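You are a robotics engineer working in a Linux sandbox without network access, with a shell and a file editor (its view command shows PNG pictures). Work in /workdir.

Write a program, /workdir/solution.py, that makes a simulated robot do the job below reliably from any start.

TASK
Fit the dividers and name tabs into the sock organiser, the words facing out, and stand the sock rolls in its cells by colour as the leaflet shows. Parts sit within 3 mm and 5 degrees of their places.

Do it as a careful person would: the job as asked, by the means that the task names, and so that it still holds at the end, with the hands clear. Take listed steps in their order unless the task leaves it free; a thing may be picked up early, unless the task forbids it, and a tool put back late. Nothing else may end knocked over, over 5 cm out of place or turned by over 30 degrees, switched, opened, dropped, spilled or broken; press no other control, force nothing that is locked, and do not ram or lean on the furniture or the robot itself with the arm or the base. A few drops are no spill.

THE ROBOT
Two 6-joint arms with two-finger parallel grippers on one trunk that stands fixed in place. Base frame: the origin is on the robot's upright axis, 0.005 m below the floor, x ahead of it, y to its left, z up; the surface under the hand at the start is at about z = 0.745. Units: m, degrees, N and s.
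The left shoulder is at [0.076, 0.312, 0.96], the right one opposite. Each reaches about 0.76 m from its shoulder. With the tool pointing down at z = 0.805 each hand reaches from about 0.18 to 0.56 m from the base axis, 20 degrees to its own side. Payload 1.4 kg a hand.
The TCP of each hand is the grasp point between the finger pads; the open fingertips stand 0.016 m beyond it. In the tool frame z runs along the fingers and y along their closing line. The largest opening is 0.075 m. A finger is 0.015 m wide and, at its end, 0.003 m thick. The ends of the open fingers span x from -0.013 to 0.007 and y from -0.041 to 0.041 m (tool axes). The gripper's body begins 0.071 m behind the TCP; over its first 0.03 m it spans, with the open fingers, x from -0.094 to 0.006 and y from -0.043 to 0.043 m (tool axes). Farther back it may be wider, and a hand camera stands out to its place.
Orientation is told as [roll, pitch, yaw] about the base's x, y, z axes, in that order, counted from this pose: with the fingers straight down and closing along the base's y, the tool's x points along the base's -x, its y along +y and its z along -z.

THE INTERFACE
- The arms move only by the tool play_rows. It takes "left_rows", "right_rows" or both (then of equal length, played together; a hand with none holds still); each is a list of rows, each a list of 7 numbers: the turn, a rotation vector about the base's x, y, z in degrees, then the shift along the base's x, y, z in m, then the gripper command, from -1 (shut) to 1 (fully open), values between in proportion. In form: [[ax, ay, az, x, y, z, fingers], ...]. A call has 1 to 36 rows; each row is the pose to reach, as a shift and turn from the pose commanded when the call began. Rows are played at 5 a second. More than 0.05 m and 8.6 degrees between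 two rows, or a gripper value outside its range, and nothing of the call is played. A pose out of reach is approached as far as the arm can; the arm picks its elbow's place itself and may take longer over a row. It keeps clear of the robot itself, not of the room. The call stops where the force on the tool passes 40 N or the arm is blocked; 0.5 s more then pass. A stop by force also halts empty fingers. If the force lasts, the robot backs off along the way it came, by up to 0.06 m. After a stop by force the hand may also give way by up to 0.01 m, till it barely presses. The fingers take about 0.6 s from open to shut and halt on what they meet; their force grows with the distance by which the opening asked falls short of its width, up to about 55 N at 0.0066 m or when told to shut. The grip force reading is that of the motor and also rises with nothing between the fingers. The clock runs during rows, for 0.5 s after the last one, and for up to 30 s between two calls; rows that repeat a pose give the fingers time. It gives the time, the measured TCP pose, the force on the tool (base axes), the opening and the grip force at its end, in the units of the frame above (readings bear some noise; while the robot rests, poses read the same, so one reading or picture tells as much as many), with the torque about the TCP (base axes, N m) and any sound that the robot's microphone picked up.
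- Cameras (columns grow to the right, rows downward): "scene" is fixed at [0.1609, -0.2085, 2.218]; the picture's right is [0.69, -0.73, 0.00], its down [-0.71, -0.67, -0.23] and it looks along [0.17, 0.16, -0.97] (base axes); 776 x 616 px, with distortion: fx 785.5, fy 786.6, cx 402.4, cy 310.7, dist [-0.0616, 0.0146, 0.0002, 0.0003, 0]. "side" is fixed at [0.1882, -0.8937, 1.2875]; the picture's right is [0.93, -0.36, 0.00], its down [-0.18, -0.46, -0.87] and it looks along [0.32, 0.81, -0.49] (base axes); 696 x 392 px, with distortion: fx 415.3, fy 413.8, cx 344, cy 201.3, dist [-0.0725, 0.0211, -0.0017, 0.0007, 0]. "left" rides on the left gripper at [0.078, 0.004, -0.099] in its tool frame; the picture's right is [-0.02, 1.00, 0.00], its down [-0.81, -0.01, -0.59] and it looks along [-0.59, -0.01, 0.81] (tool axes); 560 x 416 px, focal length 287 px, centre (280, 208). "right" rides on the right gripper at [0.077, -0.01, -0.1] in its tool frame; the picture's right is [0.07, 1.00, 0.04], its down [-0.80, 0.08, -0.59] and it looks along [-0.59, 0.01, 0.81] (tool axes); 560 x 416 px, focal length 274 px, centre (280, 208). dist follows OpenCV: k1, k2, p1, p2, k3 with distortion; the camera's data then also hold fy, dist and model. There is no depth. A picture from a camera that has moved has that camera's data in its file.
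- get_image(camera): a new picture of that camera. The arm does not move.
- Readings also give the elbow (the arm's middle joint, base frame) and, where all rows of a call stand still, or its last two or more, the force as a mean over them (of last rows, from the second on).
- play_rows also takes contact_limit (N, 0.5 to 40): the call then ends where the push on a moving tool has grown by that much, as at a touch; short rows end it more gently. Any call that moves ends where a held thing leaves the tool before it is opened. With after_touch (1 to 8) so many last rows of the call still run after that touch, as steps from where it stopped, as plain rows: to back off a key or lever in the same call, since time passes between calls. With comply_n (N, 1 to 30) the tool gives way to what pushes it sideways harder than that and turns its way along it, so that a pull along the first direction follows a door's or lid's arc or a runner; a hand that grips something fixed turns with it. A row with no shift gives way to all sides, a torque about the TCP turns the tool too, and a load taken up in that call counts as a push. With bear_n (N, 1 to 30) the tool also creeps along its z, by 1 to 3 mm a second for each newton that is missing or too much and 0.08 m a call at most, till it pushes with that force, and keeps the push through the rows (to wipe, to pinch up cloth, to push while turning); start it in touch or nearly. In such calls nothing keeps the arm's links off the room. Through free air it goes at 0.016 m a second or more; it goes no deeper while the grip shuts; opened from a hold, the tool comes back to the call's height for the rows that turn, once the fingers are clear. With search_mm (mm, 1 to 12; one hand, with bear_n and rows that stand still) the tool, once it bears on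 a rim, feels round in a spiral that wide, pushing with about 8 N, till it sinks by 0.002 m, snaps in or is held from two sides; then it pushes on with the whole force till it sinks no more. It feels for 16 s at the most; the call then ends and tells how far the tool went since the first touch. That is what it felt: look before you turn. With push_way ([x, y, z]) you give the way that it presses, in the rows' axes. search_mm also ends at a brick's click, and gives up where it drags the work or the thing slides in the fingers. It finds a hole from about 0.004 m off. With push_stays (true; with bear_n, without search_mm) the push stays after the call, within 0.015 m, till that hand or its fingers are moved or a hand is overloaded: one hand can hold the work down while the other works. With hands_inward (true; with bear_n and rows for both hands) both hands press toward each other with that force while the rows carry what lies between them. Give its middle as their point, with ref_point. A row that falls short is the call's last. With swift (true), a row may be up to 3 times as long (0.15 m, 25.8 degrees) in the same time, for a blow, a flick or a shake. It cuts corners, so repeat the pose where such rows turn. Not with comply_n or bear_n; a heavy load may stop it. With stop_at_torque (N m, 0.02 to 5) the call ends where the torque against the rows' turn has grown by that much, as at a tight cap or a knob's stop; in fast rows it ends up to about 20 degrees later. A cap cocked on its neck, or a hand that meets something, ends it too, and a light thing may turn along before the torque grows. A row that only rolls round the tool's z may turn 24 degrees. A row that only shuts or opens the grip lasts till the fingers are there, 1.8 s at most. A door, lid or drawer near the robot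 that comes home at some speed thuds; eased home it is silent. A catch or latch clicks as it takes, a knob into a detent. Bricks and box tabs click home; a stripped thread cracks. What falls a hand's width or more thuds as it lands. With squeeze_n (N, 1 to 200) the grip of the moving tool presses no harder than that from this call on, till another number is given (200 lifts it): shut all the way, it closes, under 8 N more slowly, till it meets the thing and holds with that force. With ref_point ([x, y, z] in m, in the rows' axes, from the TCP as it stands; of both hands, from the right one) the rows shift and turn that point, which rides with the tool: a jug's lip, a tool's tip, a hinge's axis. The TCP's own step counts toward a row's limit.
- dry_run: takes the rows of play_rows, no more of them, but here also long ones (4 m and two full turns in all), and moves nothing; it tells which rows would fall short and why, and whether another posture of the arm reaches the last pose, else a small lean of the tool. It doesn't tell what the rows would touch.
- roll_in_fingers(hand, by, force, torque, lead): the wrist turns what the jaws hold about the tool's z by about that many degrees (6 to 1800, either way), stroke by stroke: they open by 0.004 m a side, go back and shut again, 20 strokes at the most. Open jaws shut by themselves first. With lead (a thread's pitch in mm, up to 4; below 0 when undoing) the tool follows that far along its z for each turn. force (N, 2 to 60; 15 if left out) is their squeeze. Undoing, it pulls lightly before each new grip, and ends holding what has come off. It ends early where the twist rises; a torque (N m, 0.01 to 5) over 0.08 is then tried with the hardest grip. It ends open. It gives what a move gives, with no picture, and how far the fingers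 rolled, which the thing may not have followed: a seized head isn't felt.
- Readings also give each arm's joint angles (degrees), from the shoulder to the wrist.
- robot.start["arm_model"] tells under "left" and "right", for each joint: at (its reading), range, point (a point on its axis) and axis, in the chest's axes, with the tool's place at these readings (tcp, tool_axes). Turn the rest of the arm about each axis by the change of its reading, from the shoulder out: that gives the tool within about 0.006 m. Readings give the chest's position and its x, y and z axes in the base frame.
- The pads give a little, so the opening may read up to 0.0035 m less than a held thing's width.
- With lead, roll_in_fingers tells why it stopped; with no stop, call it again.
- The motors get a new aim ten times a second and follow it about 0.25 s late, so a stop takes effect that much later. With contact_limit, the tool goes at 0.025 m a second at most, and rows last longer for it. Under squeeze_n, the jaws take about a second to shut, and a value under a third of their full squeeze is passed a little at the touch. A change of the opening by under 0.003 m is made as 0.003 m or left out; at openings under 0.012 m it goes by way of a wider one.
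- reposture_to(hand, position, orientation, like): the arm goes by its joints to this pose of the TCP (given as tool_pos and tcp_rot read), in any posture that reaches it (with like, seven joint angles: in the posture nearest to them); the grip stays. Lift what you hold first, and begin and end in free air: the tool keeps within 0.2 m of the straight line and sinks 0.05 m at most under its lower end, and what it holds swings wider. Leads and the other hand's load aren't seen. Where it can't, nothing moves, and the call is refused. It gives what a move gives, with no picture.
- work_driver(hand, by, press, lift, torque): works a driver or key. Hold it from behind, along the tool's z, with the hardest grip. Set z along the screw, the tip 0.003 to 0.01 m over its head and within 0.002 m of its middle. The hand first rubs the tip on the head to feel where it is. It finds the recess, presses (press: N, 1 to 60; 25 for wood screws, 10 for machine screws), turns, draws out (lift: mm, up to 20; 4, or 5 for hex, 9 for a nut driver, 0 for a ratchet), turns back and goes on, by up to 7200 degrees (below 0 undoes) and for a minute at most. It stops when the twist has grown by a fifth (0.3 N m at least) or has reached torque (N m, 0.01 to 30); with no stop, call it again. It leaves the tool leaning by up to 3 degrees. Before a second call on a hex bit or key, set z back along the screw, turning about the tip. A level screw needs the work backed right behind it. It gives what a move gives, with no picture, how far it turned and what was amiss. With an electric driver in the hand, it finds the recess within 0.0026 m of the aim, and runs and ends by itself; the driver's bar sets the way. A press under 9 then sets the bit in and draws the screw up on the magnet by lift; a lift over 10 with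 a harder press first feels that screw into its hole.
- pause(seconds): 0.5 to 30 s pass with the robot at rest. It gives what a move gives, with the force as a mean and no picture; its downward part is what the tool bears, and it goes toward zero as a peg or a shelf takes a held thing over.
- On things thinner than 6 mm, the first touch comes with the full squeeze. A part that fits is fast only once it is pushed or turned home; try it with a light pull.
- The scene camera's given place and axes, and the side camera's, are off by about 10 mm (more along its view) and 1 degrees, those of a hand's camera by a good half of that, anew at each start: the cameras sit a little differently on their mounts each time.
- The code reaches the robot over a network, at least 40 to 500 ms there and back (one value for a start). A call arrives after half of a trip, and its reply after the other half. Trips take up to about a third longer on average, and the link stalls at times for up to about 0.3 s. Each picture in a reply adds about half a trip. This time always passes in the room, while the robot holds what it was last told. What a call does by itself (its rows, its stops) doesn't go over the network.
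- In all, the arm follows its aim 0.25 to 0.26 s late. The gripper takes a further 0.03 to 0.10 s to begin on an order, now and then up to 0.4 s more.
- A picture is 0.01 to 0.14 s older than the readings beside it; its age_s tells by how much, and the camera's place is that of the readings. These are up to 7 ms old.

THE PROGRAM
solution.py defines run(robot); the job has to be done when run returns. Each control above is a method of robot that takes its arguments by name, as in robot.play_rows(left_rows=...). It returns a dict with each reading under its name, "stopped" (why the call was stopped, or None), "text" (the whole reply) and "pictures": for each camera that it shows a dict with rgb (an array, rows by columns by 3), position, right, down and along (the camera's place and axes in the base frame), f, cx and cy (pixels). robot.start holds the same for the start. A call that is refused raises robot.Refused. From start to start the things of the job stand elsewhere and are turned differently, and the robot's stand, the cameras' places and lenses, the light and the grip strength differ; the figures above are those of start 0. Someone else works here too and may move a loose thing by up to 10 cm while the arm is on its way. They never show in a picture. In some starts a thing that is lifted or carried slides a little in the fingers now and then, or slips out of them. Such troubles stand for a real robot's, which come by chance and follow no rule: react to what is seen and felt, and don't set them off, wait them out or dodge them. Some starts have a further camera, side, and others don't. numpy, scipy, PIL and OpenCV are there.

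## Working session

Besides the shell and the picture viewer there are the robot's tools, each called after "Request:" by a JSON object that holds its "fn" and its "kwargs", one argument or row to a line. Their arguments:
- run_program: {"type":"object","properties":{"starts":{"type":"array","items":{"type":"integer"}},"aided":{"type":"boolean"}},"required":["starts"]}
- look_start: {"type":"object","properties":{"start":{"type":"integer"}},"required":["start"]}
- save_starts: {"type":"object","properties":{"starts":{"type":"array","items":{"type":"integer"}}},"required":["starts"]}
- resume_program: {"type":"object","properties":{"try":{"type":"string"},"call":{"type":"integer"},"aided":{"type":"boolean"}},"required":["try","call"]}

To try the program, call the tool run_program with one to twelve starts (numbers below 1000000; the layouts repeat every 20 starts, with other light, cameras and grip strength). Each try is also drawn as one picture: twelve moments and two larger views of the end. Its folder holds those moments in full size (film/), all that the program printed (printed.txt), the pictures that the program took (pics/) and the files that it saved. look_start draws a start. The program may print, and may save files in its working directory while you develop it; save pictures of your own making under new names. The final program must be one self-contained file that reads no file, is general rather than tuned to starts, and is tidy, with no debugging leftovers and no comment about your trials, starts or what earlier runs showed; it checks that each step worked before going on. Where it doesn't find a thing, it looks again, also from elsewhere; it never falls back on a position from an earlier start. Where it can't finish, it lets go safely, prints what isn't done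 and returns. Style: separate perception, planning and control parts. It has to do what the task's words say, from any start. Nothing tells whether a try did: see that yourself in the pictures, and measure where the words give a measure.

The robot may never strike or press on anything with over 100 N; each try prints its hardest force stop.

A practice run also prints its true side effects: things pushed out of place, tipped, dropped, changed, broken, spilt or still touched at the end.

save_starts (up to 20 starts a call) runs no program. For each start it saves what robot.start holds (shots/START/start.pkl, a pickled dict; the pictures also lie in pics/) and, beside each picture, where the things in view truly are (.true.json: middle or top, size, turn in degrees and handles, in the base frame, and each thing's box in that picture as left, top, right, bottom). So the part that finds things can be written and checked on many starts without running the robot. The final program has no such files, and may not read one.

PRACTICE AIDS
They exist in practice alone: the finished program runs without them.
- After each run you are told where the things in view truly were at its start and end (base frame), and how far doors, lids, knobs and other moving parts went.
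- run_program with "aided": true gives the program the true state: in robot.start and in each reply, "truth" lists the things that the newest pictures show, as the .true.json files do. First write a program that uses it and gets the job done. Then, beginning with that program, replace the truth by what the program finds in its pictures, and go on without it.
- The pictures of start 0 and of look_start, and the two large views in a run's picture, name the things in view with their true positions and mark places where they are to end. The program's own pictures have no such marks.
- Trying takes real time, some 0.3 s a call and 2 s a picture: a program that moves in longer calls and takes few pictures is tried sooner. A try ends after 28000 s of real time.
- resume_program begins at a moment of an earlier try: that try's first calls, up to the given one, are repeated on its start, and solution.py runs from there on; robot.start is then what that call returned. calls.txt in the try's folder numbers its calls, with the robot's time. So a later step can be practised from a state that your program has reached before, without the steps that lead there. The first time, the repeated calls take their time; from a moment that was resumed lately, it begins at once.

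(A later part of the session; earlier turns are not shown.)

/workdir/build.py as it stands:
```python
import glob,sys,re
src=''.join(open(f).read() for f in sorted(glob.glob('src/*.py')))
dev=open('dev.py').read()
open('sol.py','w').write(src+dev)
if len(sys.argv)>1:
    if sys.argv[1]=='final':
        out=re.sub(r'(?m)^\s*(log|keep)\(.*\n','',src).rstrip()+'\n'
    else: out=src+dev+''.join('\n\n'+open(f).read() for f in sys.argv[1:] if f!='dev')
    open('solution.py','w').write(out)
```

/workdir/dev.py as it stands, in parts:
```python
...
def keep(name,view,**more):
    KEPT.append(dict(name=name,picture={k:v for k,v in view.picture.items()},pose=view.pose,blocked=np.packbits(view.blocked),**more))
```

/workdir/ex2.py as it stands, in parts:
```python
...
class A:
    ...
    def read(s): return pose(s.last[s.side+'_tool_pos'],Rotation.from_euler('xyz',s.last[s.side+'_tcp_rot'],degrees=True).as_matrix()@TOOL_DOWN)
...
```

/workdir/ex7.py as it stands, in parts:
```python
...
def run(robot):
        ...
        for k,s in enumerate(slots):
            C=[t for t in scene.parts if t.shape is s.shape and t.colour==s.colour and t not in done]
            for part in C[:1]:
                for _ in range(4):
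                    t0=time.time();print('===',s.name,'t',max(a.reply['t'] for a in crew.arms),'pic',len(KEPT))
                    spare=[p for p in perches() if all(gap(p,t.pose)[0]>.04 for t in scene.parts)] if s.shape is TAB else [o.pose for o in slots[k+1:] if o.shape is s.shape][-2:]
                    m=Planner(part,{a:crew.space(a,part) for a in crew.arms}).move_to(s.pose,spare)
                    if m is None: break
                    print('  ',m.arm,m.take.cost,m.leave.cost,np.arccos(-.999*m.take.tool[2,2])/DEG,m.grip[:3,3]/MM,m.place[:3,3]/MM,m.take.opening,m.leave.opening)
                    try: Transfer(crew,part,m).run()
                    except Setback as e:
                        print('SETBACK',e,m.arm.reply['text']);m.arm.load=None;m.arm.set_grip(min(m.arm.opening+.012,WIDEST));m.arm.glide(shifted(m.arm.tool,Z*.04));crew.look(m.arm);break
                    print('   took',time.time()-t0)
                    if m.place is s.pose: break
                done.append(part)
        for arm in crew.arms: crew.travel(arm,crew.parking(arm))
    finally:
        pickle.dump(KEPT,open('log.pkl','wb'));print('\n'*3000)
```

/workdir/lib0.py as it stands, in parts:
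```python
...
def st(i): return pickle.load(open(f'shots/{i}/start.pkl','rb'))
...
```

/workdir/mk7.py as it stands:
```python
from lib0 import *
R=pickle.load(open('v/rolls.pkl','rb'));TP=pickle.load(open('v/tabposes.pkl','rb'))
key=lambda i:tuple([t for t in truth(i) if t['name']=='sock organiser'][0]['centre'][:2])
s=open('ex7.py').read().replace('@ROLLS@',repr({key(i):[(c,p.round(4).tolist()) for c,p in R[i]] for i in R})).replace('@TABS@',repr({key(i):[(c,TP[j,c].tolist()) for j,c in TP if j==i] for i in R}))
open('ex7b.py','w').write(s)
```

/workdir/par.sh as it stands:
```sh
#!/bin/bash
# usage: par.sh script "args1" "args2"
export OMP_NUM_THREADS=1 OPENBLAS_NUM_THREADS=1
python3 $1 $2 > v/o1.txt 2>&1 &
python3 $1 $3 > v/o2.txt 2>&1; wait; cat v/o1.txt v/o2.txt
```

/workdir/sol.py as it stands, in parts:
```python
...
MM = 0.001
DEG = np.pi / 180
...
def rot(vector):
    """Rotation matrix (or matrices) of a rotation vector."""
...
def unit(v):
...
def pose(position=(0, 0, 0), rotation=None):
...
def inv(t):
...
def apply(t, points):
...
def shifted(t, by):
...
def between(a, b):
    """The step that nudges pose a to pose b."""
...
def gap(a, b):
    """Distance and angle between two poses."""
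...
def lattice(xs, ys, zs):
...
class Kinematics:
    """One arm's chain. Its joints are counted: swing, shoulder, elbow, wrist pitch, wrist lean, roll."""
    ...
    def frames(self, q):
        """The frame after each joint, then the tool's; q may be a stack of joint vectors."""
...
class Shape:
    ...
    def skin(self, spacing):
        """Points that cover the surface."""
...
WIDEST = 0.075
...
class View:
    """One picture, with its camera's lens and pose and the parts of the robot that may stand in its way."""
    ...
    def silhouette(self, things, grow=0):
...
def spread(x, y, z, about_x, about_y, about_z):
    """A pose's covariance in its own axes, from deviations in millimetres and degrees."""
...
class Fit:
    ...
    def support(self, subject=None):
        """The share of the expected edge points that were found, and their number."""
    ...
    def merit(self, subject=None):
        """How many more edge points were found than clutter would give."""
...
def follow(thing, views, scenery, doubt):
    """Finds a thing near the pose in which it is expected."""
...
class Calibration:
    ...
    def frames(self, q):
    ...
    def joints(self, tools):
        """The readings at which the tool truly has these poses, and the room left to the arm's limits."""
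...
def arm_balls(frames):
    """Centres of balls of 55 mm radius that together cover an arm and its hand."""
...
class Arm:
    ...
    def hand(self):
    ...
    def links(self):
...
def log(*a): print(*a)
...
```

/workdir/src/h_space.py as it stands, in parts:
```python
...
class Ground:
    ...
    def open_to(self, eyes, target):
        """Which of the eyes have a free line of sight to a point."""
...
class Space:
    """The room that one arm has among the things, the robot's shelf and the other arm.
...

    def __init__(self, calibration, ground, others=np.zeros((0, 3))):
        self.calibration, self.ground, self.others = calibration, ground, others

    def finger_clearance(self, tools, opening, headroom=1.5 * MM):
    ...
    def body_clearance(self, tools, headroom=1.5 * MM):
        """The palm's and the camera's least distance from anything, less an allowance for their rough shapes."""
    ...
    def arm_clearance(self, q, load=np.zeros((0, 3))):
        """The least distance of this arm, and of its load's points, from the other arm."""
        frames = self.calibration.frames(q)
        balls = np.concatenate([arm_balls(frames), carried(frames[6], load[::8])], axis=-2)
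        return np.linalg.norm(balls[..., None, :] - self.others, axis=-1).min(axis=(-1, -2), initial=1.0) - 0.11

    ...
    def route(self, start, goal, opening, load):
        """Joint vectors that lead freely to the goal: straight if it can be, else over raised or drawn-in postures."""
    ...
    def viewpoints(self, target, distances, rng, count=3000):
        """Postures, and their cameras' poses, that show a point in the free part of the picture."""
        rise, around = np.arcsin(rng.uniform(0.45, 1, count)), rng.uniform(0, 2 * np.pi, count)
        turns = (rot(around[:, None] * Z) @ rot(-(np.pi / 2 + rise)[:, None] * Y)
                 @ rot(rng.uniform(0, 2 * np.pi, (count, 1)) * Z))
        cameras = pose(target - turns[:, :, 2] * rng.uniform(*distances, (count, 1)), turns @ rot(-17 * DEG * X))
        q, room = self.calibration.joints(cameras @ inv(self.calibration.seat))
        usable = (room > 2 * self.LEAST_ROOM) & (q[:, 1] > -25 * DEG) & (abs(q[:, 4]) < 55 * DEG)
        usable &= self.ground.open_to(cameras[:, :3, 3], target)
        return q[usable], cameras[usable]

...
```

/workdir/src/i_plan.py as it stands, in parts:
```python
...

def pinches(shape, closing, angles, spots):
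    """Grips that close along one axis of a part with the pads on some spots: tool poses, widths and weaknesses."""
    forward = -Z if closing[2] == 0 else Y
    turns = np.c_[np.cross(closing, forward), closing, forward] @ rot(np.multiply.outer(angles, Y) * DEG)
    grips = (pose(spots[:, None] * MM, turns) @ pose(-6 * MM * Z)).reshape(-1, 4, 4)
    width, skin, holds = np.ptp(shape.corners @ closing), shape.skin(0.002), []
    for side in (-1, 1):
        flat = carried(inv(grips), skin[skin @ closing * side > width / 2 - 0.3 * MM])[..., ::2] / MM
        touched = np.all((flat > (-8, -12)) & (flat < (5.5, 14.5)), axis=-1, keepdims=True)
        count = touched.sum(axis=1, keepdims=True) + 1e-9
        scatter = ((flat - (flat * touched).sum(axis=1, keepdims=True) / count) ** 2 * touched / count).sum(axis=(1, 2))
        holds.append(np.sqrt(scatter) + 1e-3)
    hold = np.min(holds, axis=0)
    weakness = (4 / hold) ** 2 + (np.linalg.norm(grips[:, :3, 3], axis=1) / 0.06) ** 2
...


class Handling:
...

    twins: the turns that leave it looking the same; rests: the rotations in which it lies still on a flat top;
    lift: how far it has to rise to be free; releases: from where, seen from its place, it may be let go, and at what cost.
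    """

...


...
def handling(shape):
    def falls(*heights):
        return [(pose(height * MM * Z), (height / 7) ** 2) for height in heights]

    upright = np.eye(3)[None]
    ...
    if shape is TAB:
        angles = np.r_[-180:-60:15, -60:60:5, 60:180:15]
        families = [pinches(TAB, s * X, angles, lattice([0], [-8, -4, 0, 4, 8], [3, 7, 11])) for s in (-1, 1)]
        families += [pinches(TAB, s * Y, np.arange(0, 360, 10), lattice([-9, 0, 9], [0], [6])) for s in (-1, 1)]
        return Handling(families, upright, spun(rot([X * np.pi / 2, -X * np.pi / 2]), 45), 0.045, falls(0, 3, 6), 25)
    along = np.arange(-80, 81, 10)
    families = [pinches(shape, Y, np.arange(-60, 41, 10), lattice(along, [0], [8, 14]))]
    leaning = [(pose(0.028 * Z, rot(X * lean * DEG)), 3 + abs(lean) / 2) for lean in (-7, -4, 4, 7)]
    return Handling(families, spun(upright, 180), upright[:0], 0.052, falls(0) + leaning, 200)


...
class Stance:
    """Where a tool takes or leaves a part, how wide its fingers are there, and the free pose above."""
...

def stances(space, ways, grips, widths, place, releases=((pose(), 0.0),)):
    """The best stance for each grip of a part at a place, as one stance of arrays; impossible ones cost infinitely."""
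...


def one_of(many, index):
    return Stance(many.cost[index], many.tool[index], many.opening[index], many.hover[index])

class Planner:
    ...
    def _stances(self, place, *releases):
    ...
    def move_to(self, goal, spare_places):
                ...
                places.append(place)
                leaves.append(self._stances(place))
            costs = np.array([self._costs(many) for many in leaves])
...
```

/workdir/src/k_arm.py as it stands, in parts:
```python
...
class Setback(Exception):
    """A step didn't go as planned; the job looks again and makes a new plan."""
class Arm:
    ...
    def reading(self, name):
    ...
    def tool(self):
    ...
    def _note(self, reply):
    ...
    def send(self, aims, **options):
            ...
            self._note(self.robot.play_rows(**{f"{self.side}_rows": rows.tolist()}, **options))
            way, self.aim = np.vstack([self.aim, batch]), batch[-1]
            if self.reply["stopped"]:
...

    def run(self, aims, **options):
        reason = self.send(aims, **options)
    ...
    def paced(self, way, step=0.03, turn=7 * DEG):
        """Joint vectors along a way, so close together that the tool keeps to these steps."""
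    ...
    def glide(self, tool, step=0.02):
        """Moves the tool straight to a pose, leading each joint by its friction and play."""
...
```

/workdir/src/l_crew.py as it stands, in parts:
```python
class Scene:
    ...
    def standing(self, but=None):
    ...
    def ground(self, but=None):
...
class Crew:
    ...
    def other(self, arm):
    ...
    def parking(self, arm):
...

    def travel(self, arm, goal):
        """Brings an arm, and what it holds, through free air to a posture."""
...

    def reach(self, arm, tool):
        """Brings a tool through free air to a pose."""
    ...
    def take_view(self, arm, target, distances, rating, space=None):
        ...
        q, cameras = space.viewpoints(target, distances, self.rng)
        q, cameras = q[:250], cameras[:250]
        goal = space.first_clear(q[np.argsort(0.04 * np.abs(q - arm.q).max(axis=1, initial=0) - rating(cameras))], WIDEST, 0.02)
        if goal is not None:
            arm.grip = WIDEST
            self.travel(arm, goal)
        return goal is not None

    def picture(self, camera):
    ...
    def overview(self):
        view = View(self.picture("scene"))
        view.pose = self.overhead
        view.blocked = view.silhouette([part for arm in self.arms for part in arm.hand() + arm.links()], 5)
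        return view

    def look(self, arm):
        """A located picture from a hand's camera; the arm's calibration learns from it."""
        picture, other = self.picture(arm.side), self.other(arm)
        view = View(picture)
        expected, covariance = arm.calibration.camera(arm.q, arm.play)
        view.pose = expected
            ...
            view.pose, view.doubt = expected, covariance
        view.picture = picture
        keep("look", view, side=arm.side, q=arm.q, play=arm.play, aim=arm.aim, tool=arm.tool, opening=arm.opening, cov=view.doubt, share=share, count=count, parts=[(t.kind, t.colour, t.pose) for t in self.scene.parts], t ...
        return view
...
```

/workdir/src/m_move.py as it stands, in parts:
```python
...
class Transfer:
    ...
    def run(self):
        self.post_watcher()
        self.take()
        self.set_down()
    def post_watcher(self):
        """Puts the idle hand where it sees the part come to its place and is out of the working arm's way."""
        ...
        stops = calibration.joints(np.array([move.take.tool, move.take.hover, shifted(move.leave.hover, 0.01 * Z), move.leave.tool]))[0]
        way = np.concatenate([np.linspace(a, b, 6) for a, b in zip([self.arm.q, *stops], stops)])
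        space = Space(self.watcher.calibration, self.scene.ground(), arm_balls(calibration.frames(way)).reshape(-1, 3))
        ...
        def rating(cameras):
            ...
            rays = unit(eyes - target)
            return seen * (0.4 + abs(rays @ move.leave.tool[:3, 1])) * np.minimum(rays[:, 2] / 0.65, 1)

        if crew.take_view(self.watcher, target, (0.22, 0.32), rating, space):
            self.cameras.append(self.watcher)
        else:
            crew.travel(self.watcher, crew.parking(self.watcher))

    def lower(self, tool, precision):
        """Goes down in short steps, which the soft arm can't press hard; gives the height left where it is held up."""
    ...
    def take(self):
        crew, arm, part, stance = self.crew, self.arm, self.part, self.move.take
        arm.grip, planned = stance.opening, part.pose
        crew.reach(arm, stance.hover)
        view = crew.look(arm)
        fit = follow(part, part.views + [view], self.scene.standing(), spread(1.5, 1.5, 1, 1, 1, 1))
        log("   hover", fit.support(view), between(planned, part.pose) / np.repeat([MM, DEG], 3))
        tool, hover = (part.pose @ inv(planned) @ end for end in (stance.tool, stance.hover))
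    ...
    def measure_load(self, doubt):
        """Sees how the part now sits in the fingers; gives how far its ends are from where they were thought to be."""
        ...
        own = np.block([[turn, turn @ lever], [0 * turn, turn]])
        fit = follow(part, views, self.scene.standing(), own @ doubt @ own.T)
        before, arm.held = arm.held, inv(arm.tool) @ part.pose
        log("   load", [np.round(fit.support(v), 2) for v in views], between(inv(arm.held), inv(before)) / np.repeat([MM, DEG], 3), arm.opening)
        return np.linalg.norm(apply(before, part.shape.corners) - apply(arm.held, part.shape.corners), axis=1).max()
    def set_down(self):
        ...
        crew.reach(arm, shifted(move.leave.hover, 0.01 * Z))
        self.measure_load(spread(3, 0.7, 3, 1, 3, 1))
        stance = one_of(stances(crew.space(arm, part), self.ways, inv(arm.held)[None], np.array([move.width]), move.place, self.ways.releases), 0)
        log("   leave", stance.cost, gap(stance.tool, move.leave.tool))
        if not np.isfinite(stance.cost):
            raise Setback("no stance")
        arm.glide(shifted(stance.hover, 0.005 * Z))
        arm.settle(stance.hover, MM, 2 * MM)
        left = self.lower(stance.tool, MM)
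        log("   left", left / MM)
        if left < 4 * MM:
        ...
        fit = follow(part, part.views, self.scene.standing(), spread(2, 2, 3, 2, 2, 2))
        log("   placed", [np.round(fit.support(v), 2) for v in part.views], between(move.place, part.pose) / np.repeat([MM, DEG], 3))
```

```bash
cd /workdir && python3 - <<'EOF'
s=open('src/i_plan.py').read()
s=s.replace('''        return [(pose(height * MM * Z), (height / 7) ** 2) for height in heights]''','''        return [(height * MM, 0.0, (height / 8) ** 2) for height in heights]''')
s=s.replace("leaning = [(pose(0.028 * Z, rot(X * lean * DEG)), 3 + abs(lean) / 2) for lean in (-7, -4, 4, 7)]","leaning = [(0.028, lean * DEG, 3 + abs(lean) / 2) for lean in (-7, -4, 4, 7)]").replace("falls(0, 3, 6), 25)","falls(0, 3, 6, 9), 25)")
s=s.replace("releases: from where, seen from its place, it may be let go, and at what cost.","releases: the heights and leans from which it may be let go, with their costs.")
old=s[s.index('def stances'):s.index('def one_of')]
s=s.replace(old,'''def stances(space, ways, grips, widths, place, releases=((0.0, 0.0, 0.0),), twins=None):
    """The best stance for each grip of a part at a place, as one stance of arrays; impossible ones cost infinitely."""
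    heights, leans, fees = np.transpose(releases)[:, :, None, None, None]
    tools = shifted(place @ pose(rotation=rot(X * leans)), heights * Z) @ (ways.twins if twins is None else twins)[:, None] @ grips
    closing = tools[..., :3, 1]
    hovers = shifted(tools, unit(Z - closing[..., 2:] * closing) * (ways.lift - heights))
    costs = fees[..., 0] + 0.5 * (1 + tools[..., 2, 2]) + 3 * closing[..., 2] ** 2
    openings = np.broadcast_to(widths, costs.shape).copy()
    fit = (tools[..., 2, 2] < -0.3) & (abs(closing[..., 2]) < 0.72)

    def demand(leeway, least, ample):
        costs[fit] += (ample / np.maximum(leeway, least)) ** 2
        fit[fit] = leeway > least

    if fit.any():
        q, room = space.calibration.joints(np.array([tools[fit], hovers[fit]]))
        demand(np.where(np.abs(q[0] - q[1]).max(axis=1) < 40 * DEG, room.min(axis=0), -1), Space.LEAST_ROOM, 4 * DEG)
    demand(space.body_clearance(tools[fit]), MM, 2 * MM)
    demand(space.finger_clearance(tools[fit], openings[fit]), MM, 1.5 * MM)
    choices = np.minimum(openings[fit] + 2 * MM * np.array([[10], [7], [4.5], [3]]), WIDEST)
    lane = np.array([tools[fit], 0.7 * tools[fit] + 0.3 * hovers[fit]])
    slack = np.array([np.minimum(space.finger_clearance(lane, wide).min(axis=0), (wide - openings[fit]) / 2) for wide in choices])
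    openings[fit] = choices[slack.argmax(axis=0), np.arange(slack.shape[1])]
    demand(slack.max(axis=0), MM, 3 * MM)
    costs = np.where(fit, costs, np.inf).reshape(-1, len(grips))
    best = costs.argmin(axis=0), np.arange(len(grips))
    return Stance(*(values.reshape(costs.shape + values.shape[3:])[best] for values in (costs, tools, openings, hovers)))


''')
s=s.replace("leaves.append(self._stances(place))","leaves.append(self._stances(place, self.ways.releases[:None if len(places) <= len(spare_places) + 1 else 1]))")
open('src/i_plan.py','w').write(s)

s=open('src/k_arm.py').read()
old=s[s.index("            way, self.aim = np.vstack"):s.index("    def run(self")]
s=s.replace(old,'''            self.aim, reason = batch[-1], self.reply["stopped"]
            if reason or "out of reach" in self.reply["text"]:
                log("!!", reason, [line for line in self.reply["text"].splitlines() if "reach" in line or "sound" in line], (batch[[0, -1]] / DEG).round())
                distance, angle = gap(tools[-1], self.read_tool)
                self._take_up_slack()
                if reason or distance > 0.01 or angle > 2 * DEG:
                    return reason or "it fell short"
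        return None

    def _take_up_slack(self):
        """After a stop the commanded pose is unknown; this makes it the pose that the tool has."""
        self.aim = self.q
        try:
            self._note(self.robot.reposture_to(hand=self.side, position=list(self.reading("tool_pos")),
                                               orientation=list(self.reading("tcp_rot")), like=list(self.reading("joint angles"))))
        except self.robot.Refused:
            self.droop = np.zeros(3)
        log("!! resync", (self.q - self.aim) / DEG, self.reply["text"][:12])

''')
open('src/k_arm.py','w').write(s)

s=open('src/l_crew.py').read()
old=s[s.index('    def travel'):s.index('    def reach')]
s=s.replace(old,'''    def travel(self, arm, goal, insist=True):
        """Brings an arm, and what it holds, through free air to a posture; the other arm makes way if it must."""
        space = self.space(arm, arm.load)
        gate = space.gate(arm.tool)
        if gate is not None:
            arm.glide(gate)
        load = np.zeros((0, 3)) if arm.load is None else apply(arm.held, arm.load.shape.skin(0.008))
        way = space.route(arm.q, goal, max(arm.grip, arm.opening), load) if space.arm_clearance(goal, load) > 0 else None
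        if way is not None:
            arm.run(arm.paced(way))
        elif insist:
            self.park(self.other(arm), insist=False)
            self.travel(arm, goal, insist=False)
        else:
            raise Setback(f"there is no free way for the {arm}")

    def park(self, arm, insist=True):
        if np.abs(arm.q - self.parking(arm)).max() > 2 * DEG:
            self.travel(arm, self.parking(arm), insist)

''')
s=s.replace('''        q, cameras = q[:250], cameras[:250]
''','''        apart = np.flatnonzero(space.arm_clearance(q[:600]) > 0.025)[:200]
        q, cameras = q[apart], cameras[apart]
''').replace('''        if goal is not None:
            arm.grip = WIDEST
            self.travel(arm, goal)
        return goal is not None
''','''        if goal is None or self.space(arm).route(arm.q, goal, WIDEST, np.zeros((0, 3))) is None:
            return False
        arm.grip = WIDEST
        self.travel(arm, goal, insist=False)
        return True
''')
open('src/l_crew.py','w').write(s)

s=open('src/h_space.py').read()
s=s.replace("return np.linalg.norm(balls[..., None, :] - self.others, axis=-1).min(axis=(-1, -2), initial=1.0) - 0.11","return self.others.query(balls)[0].min(axis=-1) - 0.115").replace("calibration, ground, others\n","calibration, ground, cKDTree(others)\n")
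s=s.replace("turns @ rot(-17 * DEG * X))","turns @ rot(-rng.uniform(14, 22, (count, 1)) * DEG * X))")
open('src/h_space.py','w').write(s)

s=open('src/m_move.py').read()
s=s.replace('''        self.post_watcher()
        self.take()''','''        self.arm.grip = self.move.take.opening
        self.crew.reach(self.arm, self.move.take.hover)
        self.post_watcher()
        self.take()''').replace('''        arm.grip, planned = stance.opening, part.pose
        crew.reach(arm, stance.hover)
''','''        planned = part.pose
''').replace("zip([self.arm.q, *stops], stops)","zip(stops, stops[1:])").replace("(0.22, 0.32), rating","(0.22, 0.42), rating").replace("np.minimum(rays[:, 2] / 0.65, 1)","np.minimum(rays[:, 2] / 0.6, 1) * 0.3 / np.linalg.norm(eyes - target, axis=1)").replace("crew.travel(self.watcher, crew.parking(self.watcher))","crew.park(self.watcher, insist=False)")
s=s.replace('''        fit = follow(part, views, self.scene.standing(), own @ doubt @ own.T)
''','''        start = part.pose
        loose = follow(part, views, self.scene.standing(), own @ spread(10, 0.7, 8, 0.7, 15, 0.7) @ own.T)
        slid, part.pose = part.pose, start
        fit = follow(part, views, self.scene.standing(), own @ doubt @ own.T)
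        log("   merits", round(fit.merit()), round(loose.merit()), between(inv(start) @ tool, inv(slid) @ tool) / np.repeat([MM, DEG], 3))
        if loose.merit() > fit.merit() + 0.08 * loose.support()[1]:
            fit, part.pose = loose, slid
''').replace("self.measure_load(spread(3, 0.7, 3, 1, 3, 1))","self.measure_load(spread(1, 0.7, 1, 0.7, 1, 0.7))").replace("between(inv(arm.held), inv(before))","between(inv(before), inv(arm.held))")
s=s.replace('''        stance = one_of(stances(crew.space(arm, part), self.ways, inv(arm.held)[None], np.array([move.width]), move.place, self.ways.releases), 0)
''','''        twins = self.ways.twins[gap(move.place @ self.ways.twins @ move.grip, move.leave.tool)[1] < 12 * DEG]
        stance = one_of(stances(crew.space(arm, part), self.ways, inv(arm.held)[None], np.array([move.width]), move.place, self.ways.releases, twins), 0)
''').replace('''        left = self.lower(stance.tool, MM)
''','''        self.measure_load(spread(1, 0.7, 1, 0.7, 1, 0.7))
        left = self.lower(stance.tool, MM)
''').replace("[np.round(fit.support(v), 2) for v in views]","np.array([fit.support(v) for v in views]).ravel()").replace("[np.round(fit.support(v), 2) for v in part.views]","np.array([fit.support(v) for v in part.views]).ravel()").replace('"   hover", fit.support(view)','"   hover", np.array(fit.support(view))').replace('stance.cost, gap(stance.tool, move.leave.tool))','np.array([stance.cost, *gap(stance.tool, move.leave.tool)]) * (1, 1000, 57))')
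open('src/m_move.py','w').write(s)
s=open('ex7.py').read()
s=s.replace("print('SETBACK',e,m.arm.reply['text'])","print('SETBACK',e)").replace("m.take.cost,m.leave.cost,np.arccos(-.999*m.take.tool[2,2])/DEG,","np.array([m.take.cost,m.leave.cost,np.arccos(-.999*m.take.tool[2,2])/DEG]),").replace("m.take.opening,m.leave.opening","round(m.take.opening/MM),round(m.leave.opening/MM)").replace("    finally:","    except Exception:\n        import traceback;print(traceback.format_exc())\n    finally:")
open('ex7.py','w').write(s)
EOF
python3 mk7.py && python3 build.py ex7b.py && ./par.sh t28.py "2" "1"
```

```text
2 [0.44 0.07] 8 
   up FAIL True
   dn FAIL True
   up FAIL True
1 [ 0.36 -0.07] 13 
   up rA 45/45 0.4+0.9+1.7 d9,-0 @[-85, -390, 17]; rB 0/0 0.4+0.4+0.4 d0,-0 @[-136, 67, 44]; 
   dn rA 15/15 0.2+0.7+0.1 d0,0 @[100, -155, 7]; rA 45/45 0.3+1.0+1.7 d9,-0 @[-85, -390, 17]; rB 10/10 0.5+0.4+0.4 d0,-0 @[-136, 0, 44]; 
   up rA 0/0 0.1+0.7+0.1 d0,-0 @[100, -325, 7]; rA 45/45 0.3+0.9+1.7 d9,-0 @[-85, -390, 17]; rB 30/30 0.4+0.4+1.4 d3,-0 @[-136, -67, 44]; 
```

Request:
{"fn": "run_program", "kwargs": {
  "starts": [2,10,13,15],
  "aided": true
}}

```text
start 2: the program ran to its end; ended at 586 s after 264 calls; force stops 0; side effects: none; picture: runs/012_start2/film.png
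truly, at the start (base frame, m): sock organiser middle [0.437, 0.066, 0.767], turned -94.0 degrees; short divider middle [0.426, -0.078, 0.763], turned -177.0 degrees; short divider middle [0.423, -0.141, 0.763], turned 176.0 degrees; short divider middle [0.41, -0.182, 0.763], turned 177.0 degrees; long divider middle [0.417, -0.224, 0.763], turned 176.0 degrees; long divider middle [0.412, -0.247, 0.763], turned 177.0 degrees; yellow name tab middle [0.37, -0.334, 0.751], turned 64.0 degrees; orange name tab middle [0.462, -0.378, 0.749], turned 42.0 degrees; green name tab middle [0.274, -0.315, 0.749], turned 122.0 degrees; yellow sock roll middle [0.381, 0.252, 0.772], turned 85.0 degrees; yellow sock roll middle [0.485, 0.221, 0.772], turned -140.0 degrees; blue sock roll middle [0.345, 0.328, 0.772], turned -91.0 degrees; blue sock roll middle [0.321, 0.23, 0.772], turned -135.0 degrees; white sock roll middle [0.499, 0.297, 0.772], turned 145.0 degrees; white sock roll middle [0.66, 0.368, 0.766], turned 11.0 degrees; red sock roll middle [0.433, 0.405, 0.772], turned 4.0 degrees
truly, at the end (base frame, m): sock organiser middle [0.437, 0.066, 0.767], turned -94.0 degrees; short divider middle [0.504, 0.06, 0.771], turned 86.0 degrees; short divider middle [0.437, 0.067, 0.771], turned -94.0 degrees; short divider middle [0.37, 0.071, 0.771], turned -94.0 degrees; long divider middle [0.416, -0.225, 0.763], turned 176.0 degrees; long divider middle [0.412, -0.248, 0.763], turned 177.0 degrees; yellow name tab middle [0.389, -0.309, 0.749], turned 68.0 degrees; orange name tab middle [0.325, -0.317, 0.759], turned 86.0 degrees; green name tab middle [0.274, -0.315, 0.749], turned 122.0 degrees; yellow sock roll middle [0.409, 0.125, 0.78], turned 34.0 degrees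; yellow sock roll middle [0.488, 0.221, 0.772], turned -140.0 degrees; blue sock roll middle [0.544, 0.124, 0.78], turned -39.0 degrees; blue sock roll middle [0.321, 0.23, 0.772], turned -135.0 degrees; white sock roll middle [0.499, 0.297, 0.772], turned 145.0 degrees; white sock roll middle [0.657, 0.365, 0.766], turned 13.0 degrees; red sock roll middle [0.433, 0.405, 0.772], turned 4.0 degrees

start 10: the program ran to its end; ended at 699 s after 408 calls; force stops 0; side effects: none; picture: runs/012_start10/film.png
truly, at the start (base frame, m): sock organiser middle [0.406, 0.105, 0.777], turned -84.0 degrees; short divider middle [0.426, -0.044, 0.773], turned -174.0 degrees; short divider middle [0.428, -0.101, 0.773], turned -174.0 degrees; short divider middle [0.433, -0.143, 0.773], turned -174.0 degrees; long divider middle [0.437, -0.185, 0.773], turned -174.0 degrees; long divider middle [0.442, -0.226, 0.773], turned -174.0 degrees; yellow name tab middle [0.405, -0.342, 0.759], turned 84.0 degrees; orange name tab middle [0.528, -0.373, 0.759], turned 157.0 degrees; green name tab middle [0.316, -0.304, 0.758], turned 102.0 degrees; yellow sock roll middle [0.341, 0.292, 0.782], turned -39.0 degrees; yellow sock roll middle [0.312, 0.456, 0.782], turned 102.0 degrees; blue sock roll middle [0.427, 0.375, 0.782], turned -123.0 degrees; blue sock roll middle [0.273, 0.387, 0.782], turned 107.0 degrees; white sock roll middle [0.356, 0.361, 0.782], turned 78.0 degrees; white sock roll middle [0.556, 0.587, 0.776], turned 66.0 degrees; red sock roll middle [0.427, 0.443, 0.782], turned 117.0 degrees
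truly, at the end (base frame, m): sock organiser middle [0.406, 0.105, 0.777], turned -84.0 degrees; short divider middle [0.473, 0.111, 0.781], turned 96.0 degrees; short divider middle [0.407, 0.104, 0.802], turned -83.0 degrees; short divider middle [0.433, -0.143, 0.773], turned -174.0 degrees; long divider middle [0.435, -0.185, 0.773], turned -174.0 degrees; long divider middle [0.44, -0.226, 0.773], turned -174.0 degrees; yellow name tab middle [0.363, -0.293, 0.769], turned -84.0 degrees; orange name tab middle [0.528, -0.373, 0.759], turned 157.0 degrees; green name tab middle [0.407, -0.282, 0.758], turned -174.0 degrees; yellow sock roll middle [0.36, 0.168, 0.79], turned 106.0 degrees; yellow sock roll middle [0.298, 0.162, 0.79], turned 12.0 degrees; blue sock roll middle [0.498, 0.18, 0.79], turned -93.0 degrees; blue sock roll middle [0.429, 0.173, 0.79], turned 14.0 degrees; white sock roll middle [0.375, 0.102, 0.79], turned -173.0 degrees; white sock roll middle [0.556, 0.587, 0.776], turned 66.0 degrees; red sock roll middle [0.504, 0.114, 0.79], turned 162.0 degrees

start 13: the program ran to its end; ended at 384 s after 199 calls; force stops 0; side effects: wj tab yellow on the floor; picture: runs/012_start13/film.png
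truly, at the start (base frame, m): sock organiser middle [0.451, 0.021, 0.78], turned -90.0 degrees; short divider middle [0.442, -0.158, 0.776], turned -180.0 degrees; short divider middle [0.437, -0.204, 0.776], turned -178.0 degrees; short divider middle [0.452, -0.228, 0.776], turned -180.0 degrees; long divider middle [0.453, -0.27, 0.776], turned -180.0 degrees; long divider middle [0.453, -0.312, 0.776], turned 1.0 degrees; yellow name tab middle [0.475, -0.387, 0.766], turned 70.0 degrees; orange name tab middle [0.519, -0.34, 0.763], turned -152.0 degrees; green name tab middle [0.32, -0.383, 0.763], turned -155.0 degrees; yellow sock roll middle [0.582, 0.208, 0.785], turned 125.0 degrees; yellow sock roll middle [0.472, 0.357, 0.785], turned -23.0 degrees; blue sock roll middle [0.344, 0.352, 0.785], turned -14.0 degrees; blue sock roll middle [0.331, 0.259, 0.785], turned -147.0 degrees; white sock roll middle [0.323, 0.174, 0.785], turned -84.0 degrees; white sock roll middle [0.641, 0.4, 0.782], turned 104.0 degrees; red sock roll middle [0.406, 0.267, 0.785], turned 55.0 degrees
truly, at the end (base frame, m): sock organiser middle [0.45, 0.021, 0.78], turned -90.0 degrees; short divider middle [0.518, 0.02, 0.805], turned -90.0 degrees; short divider middle [0.451, 0.022, 0.784], turned -90.0 degrees; short divider middle [0.384, 0.021, 0.808], turned -90.0 degrees; long divider middle [0.451, -0.269, 0.776], turned -180.0 degrees; long divider middle [0.453, -0.312, 0.776], turned 1.0 degrees; yellow name tab middle [0.217, 0.484, 0.022], turned 95.0 degrees; orange name tab middle [0.315, 0.02, 0.798], turned -89.0 degrees; green name tab middle [0.368, -0.37, 0.772], turned -89.0 degrees; yellow sock roll middle [0.582, 0.208, 0.785], turned 125.0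 degrees; yellow sock roll middle [0.472, 0.357, 0.785], turned -23.0 degrees; blue sock roll middle [0.551, 0.091, 0.793], turned 16.0 degrees; blue sock roll middle [0.331, 0.259, 0.785], turned -147.0 degrees; white sock roll middle [0.323, 0.174, 0.785], turned -84.0 degrees; white sock roll middle [0.641, 0.4, 0.781], turned 104.0 degrees; red sock roll middle [0.406, 0.267, 0.785], turned 55.0 degrees

start 15: the program ran to its end; ended at 679 s after 388 calls; force stops 0; side effects: none; picture: runs/012_start15/film.png
truly, at the start (base frame, m): sock organiser middle [0.431, 0.019, 0.766], turned -92.0 degrees; short divider middle [0.424, -0.146, 0.762], turned 178.0 degrees; short divider middle [0.418, -0.207, 0.762], turned 178.0 degrees; short divider middle [0.42, -0.23, 0.762], turned 178.0 degrees; long divider middle [0.419, -0.272, 0.762], turned 178.0 degrees; long divider middle [0.417, -0.314, 0.762], turned 178.0 degrees; yellow name tab middle [0.425, -0.344, 0.753], turned 157.0 degrees; orange name tab middle [0.5, -0.374, 0.758], turned -92.0 degrees; green name tab middle [0.301, -0.413, 0.741], turned 178.0 degrees; yellow sock roll middle [0.314, 0.261, 0.771], turned 42.0 degrees; yellow sock roll middle [0.315, 0.386, 0.771], turned -157.0 degrees; blue sock roll middle [0.385, 0.174, 0.771], turned 49.0 degrees; blue sock roll middle [0.576, 0.351, 0.771], turned 88.0 degrees; white sock roll middle [0.555, 0.204, 0.771], turned 86.0 degrees; white sock roll middle [0.321, 0.188, 0.771], turned -131.0 degrees; red sock roll middle [0.421, 0.375, 0.771], turned -89.0 degrees
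truly, at the end (base frame, m): sock organiser middle [0.431, 0.019, 0.766], turned -92.0 degrees; short divider middle [0.498, 0.011, 0.792], turned -90.0 degrees; short divider middle [0.431, 0.019, 0.77], turned -92.0 degrees; short divider middle [0.364, 0.023, 0.77], turned -92.0 degrees; long divider middle [0.418, -0.272, 0.762], turned 178.0 degrees; long divider middle [0.415, -0.313, 0.762], turned 178.0 degrees; yellow name tab middle [0.231, 0.088, 0.748], turned -42.0 degrees; orange name tab middle [0.295, 0.024, 0.784], turned -92.0 degrees; green name tab middle [0.29, -0.347, 0.747], turned 178.0 degrees; yellow sock roll middle [0.4, 0.087, 0.779], turned 122.0 degrees; yellow sock roll middle [0.315, 0.385, 0.771], turned -157.0 degrees; blue sock roll middle [0.534, 0.082, 0.779], turned 19.0 degrees; blue sock roll middle [0.464, 0.085, 0.779], turned 57.0 degrees; white sock roll middle [0.555, 0.204, 0.771], turned 86.0 degrees; white sock roll middle [0.33, 0.024, 0.779], turned -1.0 degrees; red sock roll middle [0.421, 0.375, 0.771], turned -89.0 degrees
```

```bash
cd /workdir && cat > lg.sh <<'EOF'
#!/bin/bash
# lg.sh run [extra exclude regex]
grep -v '^$' runs/$1/printed.txt | grep -v -E "${2:-look |stage|settle|took|^plan|^short|^long|name tab \[}" | sed -E 's/np.float64//g; s/([0-9]\.[0-9]{3})[0-9]*/\1/g; s/array//g; s/ +/ /g; s/\[ /[/g' | cut -c1-220
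EOF
chmod +x lg.sh; for r in 2 10 13 15; do echo "## $r"; ./lg.sh 012_start$r | grep -E -A1 '!!|SETBACK|Error|Setback:' | grep -v '^--\|===\|resync' | sort | uniq -c | sort -rn | head -12; done; ./lg.sh 012_start13 | head -60; grep -h resync runs/012*/printed.txt | head -5
```

```text
## 2
      7 SETBACK no stance
      2 SETBACK there is no free way for the right hand
      2 SETBACK there is no free way for the left hand
      1 lef
      1 SETBACK the left hand was stopped: it fell short
      1 SETBACK the fingers met something on their way down to the yellow name tab
      1 !! None ["left hand out of reach, approached as far as the arm can: row 26 (row 26: the arm would meet the robot's body; short by 0.009 m and 2.0 degrees)"] [[73. 7. 7. -14. 2. 2.]
      1  [-98. 13. 17. -21. 50. 46.]]
## 10
      9 SETBACK no stance
      3 lef
      2 SETBACK there is no free way for the right hand
      2 SETBACK the left hand was stopped: it fell short
      1 SETBACK the right hand was stopped: it fell short
      1 !! None ["right hand out of reach, approached as far as the arm can: row 14 (row 14: the arm would meet the robot's body; short by 0.011 m and 5.0 degrees)"] [[24. 20. -7. -21. 37. 32.]
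      1 !! None ["left hand out of reach, approached as far as the arm can: row 6 (row 6: the arm would meet the robot's body; short by 0.006 m and 1.0 degrees)"] [[-84. -1. 37. -35. 54. -2.]
      1 !! None ["left hand out of reach, approached as far as the arm can: row 14 (row 14: the arm would meet the robot's body; short by 0.007 m and 3.0 degrees)"] [[-54. 31. -21. -46. -23. -69.]
      1  [104. 11. 11. -16. -52. -25.]]
      1  [-99. 14. 22. -8. 49. 40.]]
      1  [-117. 5. 37. -9. 37. -108.]]
## 13
      5 SETBACK no stance
      2 SETBACK there is no free way for the right hand
      1 lef
      1 Traceback (most recent call last):
      1 SETBACK the left hand was stopped: it fell short
      1 During handling of the above exception, another exception occurred:
      1 <run_path>.Setback: the left hand can't reach that far
      1 <run_path>.Setback: no stance
      1 !! None ["left hand out of reach, approached as far as the arm can: row 21 (row 21: the arm would meet the robot's body; short by 0.008 m and 3.0 degrees)"] [[-53. 31. -0. -80. -21. -104.]
      1  ~~~~~~~~~~~^^^^^^^^^^^^^^^^^^^^^^^^^^^
      1  print('SETBACK',e);m.arm.load=None;m.arm.set_grip(min(m.arm.opening+.012,WIDEST));m.arm.glide(shifted(m.arm.tool,Z*.04));crew.look(m.arm);break
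      1  [-102. 26. -1. -9. 51. 35.]]
## 15
     10 SETBACK no stance
      2 SETBACK there is no free way for the right hand
      1 Traceback (most recent call last):
      1 SETBACK there is no free way for the left hand
      1 During handling of the above exception, another exception occurred:
      1 <run_path>.Setback: the left hand can't reach that far
      1 <run_path>.Setback: no stance
      1  ~~~~~~~~~~~^^^^^^^^^^^^^^^^^^^^^^^^^^^
      1  print('SETBACK',e);m.arm.load=None;m.arm.set_grip(min(m.arm.opening+.012,WIDEST));m.arm.glide(shifted(m.arm.tool,Z*.04));crew.look(m.arm);break
=== far short divider t 125.4 pic 18
 right hand [0.23 0.33 40.15] [-3.86 0. 12.6 ] [67. 0. 30.] 25 25
 hover [0.63 148.03] [0.05 -0.21 0.16 -0.35 -0.15 -0.13]
 shut 0.004 54.7 [0.6 -0.5]
 merits 117 117 [0.22 -0.1 0.7 0. 0.2 -0.18]
 load [0.79 87.31 0.67 144. ] [-0.25 -0.02 1.02 -0.03 0.2 -0.28] 0.004
 leave [inf 6.44 178.84]
SETBACK no stance
=== middle short divider t 154.2 pic 22
 right hand [0.31 0.22 20.16] [-2.05 0. 19.64] [0. 0. 30.] 19 25
 hover [0.75 191.28] [-0.01 -0.04 0.02 -0.16 -0. -0.03]
 shut 0.004 54.3 [0.3 -0.3]
 merits 166 166 [-0.38 -0.21 -0.06 -0.02 -0.08 0.05]
 load [0.77 138.54 0.7 179.73] [0.19 -1.22 -0.9 0.05 -0.15 0.19] 0.004
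 leave [inf 4.6 178.88]
SETBACK no stance
=== near short divider t 177.7 pic 26
 right hand [0.12 0.17 10.36] [-1.04 0. 13.91] [-67. 0. 30.] 25 25
 hover [0.65 195.54] [-0.05 0.15 0.07 0.36 0. -0.05]
 shut 0.004 55.5 [0.7 -0.1]
 merits 165 165 [0.27 -0.25 -0.69 -0. -0.02 0.02]
 load [0.76 134.44 0.78 169.04] [0.79 -0.46 -0.23 -0.02 -0.07 0.05] 0.004
 leave [inf 2.71 179.02]
SETBACK no stance
=== left long divider t 203.9 pic 30
 right hand [0.14 5.91 20.13] [27.95 0. 13.64] [0. 33.5 30. ] 25 25
 hover [0.75 187.74] [0.01 -0.04 0.01 0.14 -0. 0.04]
 shut 0.004 55.3 [0.5 -0.7]
SETBACK there is no free way for the right hand
=== right long divider t 225.9 pic 32
 right hand [0.13 5.68 10.25] [18.96 0. 19.91] [0. -33.5 30. ] 25 25
 hover [0.67 177.05] [-0.01 0.11 0.07 -0.11 -0.01 0.03]
 shut 0.004 55.7 [0.7 -0.8]
SETBACK there is no free way for the right hand
=== yellow name tab t 239.2 pic 34
 right hand [0.26 1.79 33.42] [0. -8.52 16.98] [-135.5 67. 43.7] 56 56
 hover [0.61 41.83] [0.24 -0.29 0.47 0.53 0.62 -0.59]
 shut 0.035 21.1 [1.2 -1.7]
 merits 58 59 [0.69 -0.15 -0.31 0.13 -1.54 0.04]
 load [0.93 81.53 0.6 17.86] [1.77 -0.08 0.57 -0.03 -1.21 0.05] 0.035
 leave [inf 10.7 1.07]
SETBACK no stance
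=== orange name tab t 265.9 pic 38
 right hand [0.67 2.64 5.26] [0. 5.46 16.44] [-135.5 0. 43.7] 56 45
 hover [0.9 100.35] [-0.34 0.36 -0.46 0.13 -0.05 0.29]
 shut 0.035 21.6 [0.3 -2.7]
 merits 61 61 [-0.19 -0.26 0.34 0.08 0.29 0.44]
 load [0.85 91.28 0.51 21.98] [-0.24 -0.12 0.8 0.16 0.24 0.48] 0.035
 leave [2.62 3.58 0.55]
 merits 61 61 [-0.22 -0.08 0.12 0.11 0.59 0.12]
 load [0.85 91.44 0.52 22.16] [-0.36 0.12 0.04 0.11 0.51 0.14] 0.035
 left 0.030
 placed [0.77 100.99 0.77 52.24] [0.83 0.31 0.43 0.36 0.17 0.37]
=== green name tab t 305.2 pic 45
 right hand [0.51 1.59 39.86] [0. -11.44 15.91] [-85. -390. 17.4] 50 56
 hover [0.75 87.76] [-0.21 0.2 0.09 -0.95 0.1 -0.21]
 shut 0.035 20.6 [1. -1.6]
 merits 66 67 [-1.14 -0.12 0.22 0.3 0.88 -0.31]
 load [0.87 101.68 0.66 11.15] [-1.2 0.58 0.02 0.41 0.5 -0.52] 0.035
 leave [2.52 2.5 0.91]
!! resync [ 0.11  0.03  0.    0.05  0.04 -0.04] t: 177.6
!! resync [ 0.01 -0.03  0.04  0.04 -0.08 -0.01] t: 295.0
!! resync [-0.08  0.05  0.02 -0.03  0.05  0.04] t: 611.0
!! resync [ 0.09 -0.   -0.06  0.09 -0.03 -0.11] t: 354.3
!! resync [ 0.09  0.01  0.11 -0.12 -0.03 -0.12] t: 362.6
```

```bash
cd /workdir && cat > t31.py <<'EOF'
from lib1 import *
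for i,s,q in((2,'left',(-98,13,17,-21,50,46)),(10,'right',(104,11,11,-16,-52,-25)),(10,'left',(-99,14,22,-8,49,40)),(10,'left',(-117,5,37,-9,37,-108)),(13,'left',(-102,26,-1,-9,51,35))):
    b=arm_balls(Kinematics(st(i),s).frames(np.radians(q)));k=np.argsort(np.hypot(b[:,0]+.03,b[:,1]))[:3];print(k,b[k].round(3).tolist())
EOF
python3 t31.py; python3 - <<'EOF'
s=open('src/i_plan.py').read()
s=s.replace('''def pinches(shape, closing, angles, spots):
    """Grips that close along one axis of a part with the pads on some spots: tool poses, widths and weaknesses."""''','''def pinches(shape, closing, angles, spots, ahead=6):
    """Tool poses, widths and weaknesses of grips that close along one axis of a part, with some spots ahead of the TCP."""''').replace("pose(-6 * MM * Z)","pose(-ahead * MM * Z)")
s=s.replace("lattice([0], [-8, -4, 0, 4, 8], [3, 7, 11]))","lattice([0], [-4, -2, -0.7, 0.7, 2, 4], [2, 5, 7, 9]), 16)").replace("np.r_[-180:-60:15, -60:60:5, 60:180:15]","np.r_[-180:-60:15, -60:-30:5, -30:30:15, 30:60:5, 60:180:15]")
open('src/i_plan.py','w').write(s)
s=open('src/m_move.py').read()
s=s.replace('''        twins = self.ways.twins[gap(move.place @ self.ways.twins @ move.grip, move.leave.tool)[1] < 12 * DEG]
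''','''        turns = gap(move.place @ self.ways.twins @ inv(arm.held), move.leave.tool)[1]
        twins = self.ways.twins[turns < turns.min() + 12 * DEG]
''')
open('src/m_move.py','w').write(s)
EOF
python3 build.py; ./par.sh t28.py "2 3" "1 10"; ./lg.sh 012_start2 'took' | grep -B14 -m3 'SETBACK.*\(free way\|met some\)' | cut -c1-130
```

```text
[12 11 10] [[0.017, -0.007, 1.074], [0.017, -0.007, 1.074], [0.015, -0.018, 1.147]]
[12 11 10] [[-0.016, 0.003, 1.109], [-0.016, 0.003, 1.109], [-0.017, 0.01, 1.183]]
[10 11 12] [[0.01, -0.014, 1.121], [0.016, 0.021, 1.055], [0.016, 0.021, 1.055]]
[10 17  9] [[-0.06, 0.064, 1.104], [0.036, 0.03, 1.032], [-0.045, 0.094, 1.135]]
[ 8  9 17] [[-0.002, 0.007, 1.187], [-0.011, -0.034, 1.168], [0.015, 0.031, 1.025]]
2 [0.44 0.07] 28 
   up rA 0/0 0.3+0.6+0.1 d0,-0 @[-110, -325, 7]; rA 35/55 0.2+1.0+5.2 d9,-0 @[-136, 67, 44]; 
   dn rA 40/50 0.2+1.0+1.6 d9,-0 @[0, -390, 17]; rB 10/10 0.4+0.4+0.4 d0,-0 @[-136, 0, 44]; 
   up rA 0/0 0.1+0.6+0.1 d0,-0 @[-110, -325, 7]; rA 40/50 0.3+1.4+1.1 d6,-0 @[0, -390, 17]; rB 0/0 0.4+0.4+0.4 d0,-0 @[-136, -67, 44]; 
3 [0.49 0.08] 16 
   up rA 30/30 0.4+0.6+0.2 d0,0 @[-110, -325, 7]; rA 40/50 0.3+1.4+0.9 d6,-0 @[-136, 67, 44]; 
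   dn rA 0/0 0.2+0.7+0.1 d0,-0 @[-110, -325, 7]; rA 40/50 0.3+1.5+1.0 d6,-0 @[-85, -390, 17]; rB 10/10 0.4+0.4+0.4 d0,-0 @[-136, 0, 44]; 
   up rA 30/60 0.7+1.3+1.6 d9,-0 @[-136, -67, 44]; 
1 [ 0.36 -0.07] 20 
   up rA 50/40 0.4+1.2+0.9 d6,-0 @[-85, -390, 17]; rB 0/0 0.4+0.4+0.4 d0,-0 @[-136, 67, 44]; 
   dn rA 15/15 0.1+0.7+0.1 d0,0 @[100, -155, 7]; rA 50/40 0.3+1.2+0.9 d6,-0 @[-136, 0, 44]; 
   up rA 0/0 0.1+0.6+0.1 d0,-0 @[100, -325, 7]; rA 45/45 0.3+1.1+1.0 d6,-0 @[-85, -390, 17]; rB 30/30 0.4+0.4+1.4 d3,-0 @[-136, -67, 44]; 
10 [0.41 0.1 ] 32 
   up rA 30/30 0.3+0.6+0.2 d0,0 @[-110, -325, 7]; rA 35/55 0.2+1.4+1.2 d6,-0 @[0, -390, 17]; rB 20/20 0.4+0.4+0.4 d0,-0 @[-136, 67, 44]; 
   dn rA 0/0 0.1+0.7+0.1 d0,-0 @[-110, -325, 7]; rA 35/55 0.2+1.0+1.6 d9,-0 @[0, -390, 17]; rB 10/10 0.4+0.4+0.4 d0,-0 @[-136, 0, 44]; 
   up rA 35/55 0.5+1.4+1.2 d6,-0 @[0, -390, 17]; rB 0/0 0.4+0.4+0.4 d0,-0 @[-136, -67, 44]; 
 leave [inf 4.34 179.02]
SETBACK no stance
 look right 0.51 281 [-0.15 0.33 0.02 0.01 0.04 -0.03]
=== left long divider t 226.1 pic 30
plan long divider 7.53 floor 4.74
 right hand [0.31 6.41 20.08] [-32.05 0. 19.64] [0. 33.5 30. ] 19 25
 look right 0.66 832 [0.14 -0.27 0.16 0.09 -0. 0.02]
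 hover [0.69 197.33] [0.06 -0.28 0.09 -0.94 -0.04 0.05]
 settle 1 [0.9 0.6] [0.3 0.1 0.5]
 stage [1. -0.5] [-3.8, 0.1, 1.3]
 stage [1. -0.7] [0.3, 0.3, 0.9]
 stage [0.8 -1.3] [1.2, 1.0, 0.6]
 settle 1 [0.5 -0.9] [0.4 0. 0.6]
 shut 0.004 58.6 [0.4 -0.6]
SETBACK there is no free way for the right hand
 look right 0.68 825 [0.72 -0.33 0.07 -0.02 0.03 -0.02]
=== right long divider t 254.8 pic 32
plan long divider 7.45 floor 7.95
 right hand [0.3 6.33 20.07] [-32.05 0. 19.64] [0. -33.5 30. ] 19 25
 look right 0.64 775 [-0.18 -1.08 -0.12 -0. -0.12 -0.04]
 hover [0.66 181.47] [-0.04 0.12 0.08 0.11 -0.07 0.03]
 settle 2 [0.3 0.4] [0.6 0.2 0.6]
 stage [0.6 -0.1] [-2.8, -1.5, 0.9]
 stage [0.4 -0.1] [-0.5, -0.7, 1.6]
 stage [0.2 -0.4] [-1.5, -0.2, 0.8]
 settle 0 [0.2 -0.4] [0.6 0.2 0.6]
 shut 0.004 58.9 [0.6 -1. ]
SETBACK there is no free way for the right hand
 look right 0.68 839 [0.26 0.13 0.28 -0.02 -0.02 0.04]
=== yellow name tab t 281.4 pic 34
plan yellow name tab 12.82 floor 1.74
 right hand [0.22 0.28 7.57] [0. -14. 7.] [-45. -385. 7.3] 56 50
 look right 0.72 481 [0.23 0.01 -0.53 0.11 0.03 -0.05]
 hover [0.12 14.32] [0.13 -0.22 0.16 -0.34 -0.55 0.25]
 settle 1 [1. 0.1] [0.6 -0. 0.6]
 stage [0.2 0.3] [-0.8, 0.3, 0.5]
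 stage [1.4 9.9] [-0.6, 0.4, 7.7]
SETBACK the fingers met something on their way down to the yellow name tab
```

```bash
cd /workdir && python3 - <<'EOF'
s=open('src/h_space.py').read()
s=s.replace("        usable &= self.ground.open_to(cameras[:, :3, 3], target)\n","        usable &= (q[:, 0] * np.sign(self.calibration.kinematics.foot[1]) > -78 * DEG) & self.ground.open_to(cameras[:, :3, 3], target)\n")
open('src/h_space.py','w').write(s)
s=open('src/l_crew.py').read()
s=s.replace('''        view = View(self.picture("scene"))
        view.pose = self.overhead
        view.blocked = view.silhouette([part for arm in self.arms for part in arm.hand() + arm.links()], 5)
''','''        view = View(self.picture("scene"))
        view.pose = self.overhead
        view.blocked = view.silhouette([part for arm in self.arms for part in arm.hand() + arm.links()], 5)
        keep("scene", view, parts=[(t.kind, t.colour, t.pose) for t in self.scene.parts])
''').replace("        view.picture = picture\n","").replace('''        picture, other = self.picture(arm.side), self.other(arm)
        view = View(picture)
''','''        view, other = View(self.picture(arm.side)), self.other(arm)
''')
open('src/l_crew.py','w').write(s)
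s=open('dev.py').read()
s=s.replace("picture={k:v for k,v in view.picture.items()}","picture=dict(rgb=view.rgb,f=view.focal[0],fy=view.focal[1],cx=view.centre[0]+.5,cy=view.centre[1]+.5,dist=view.dist,position=view.told[:3,3],right=view.told[:3,0],down=view.told[:3,1],along=view.told[:3,2])")
open('dev.py','w').write(s)
s=open('src/m_move.py').read()
s=s.replace('''            raise Setback("no stance")
''','''            twin = self.ways.twins[turns.argmin()]
            stance = Stance(0, *(shifted(move.place @ twin @ inv(arm.held), Z * h) if h is not None else move.leave.opening for h in (0, None, self.ways.lift)))
''')
open('src/m_move.py','w').write(s)
EOF
python3 mk7.py && python3 build.py ex7b.py; rm -rf runs/010*; du -sh runs; df -h . | tail -1
```

```text
1.2G	runs
/dev/vda        252G  3.1G   79G   4% /
```

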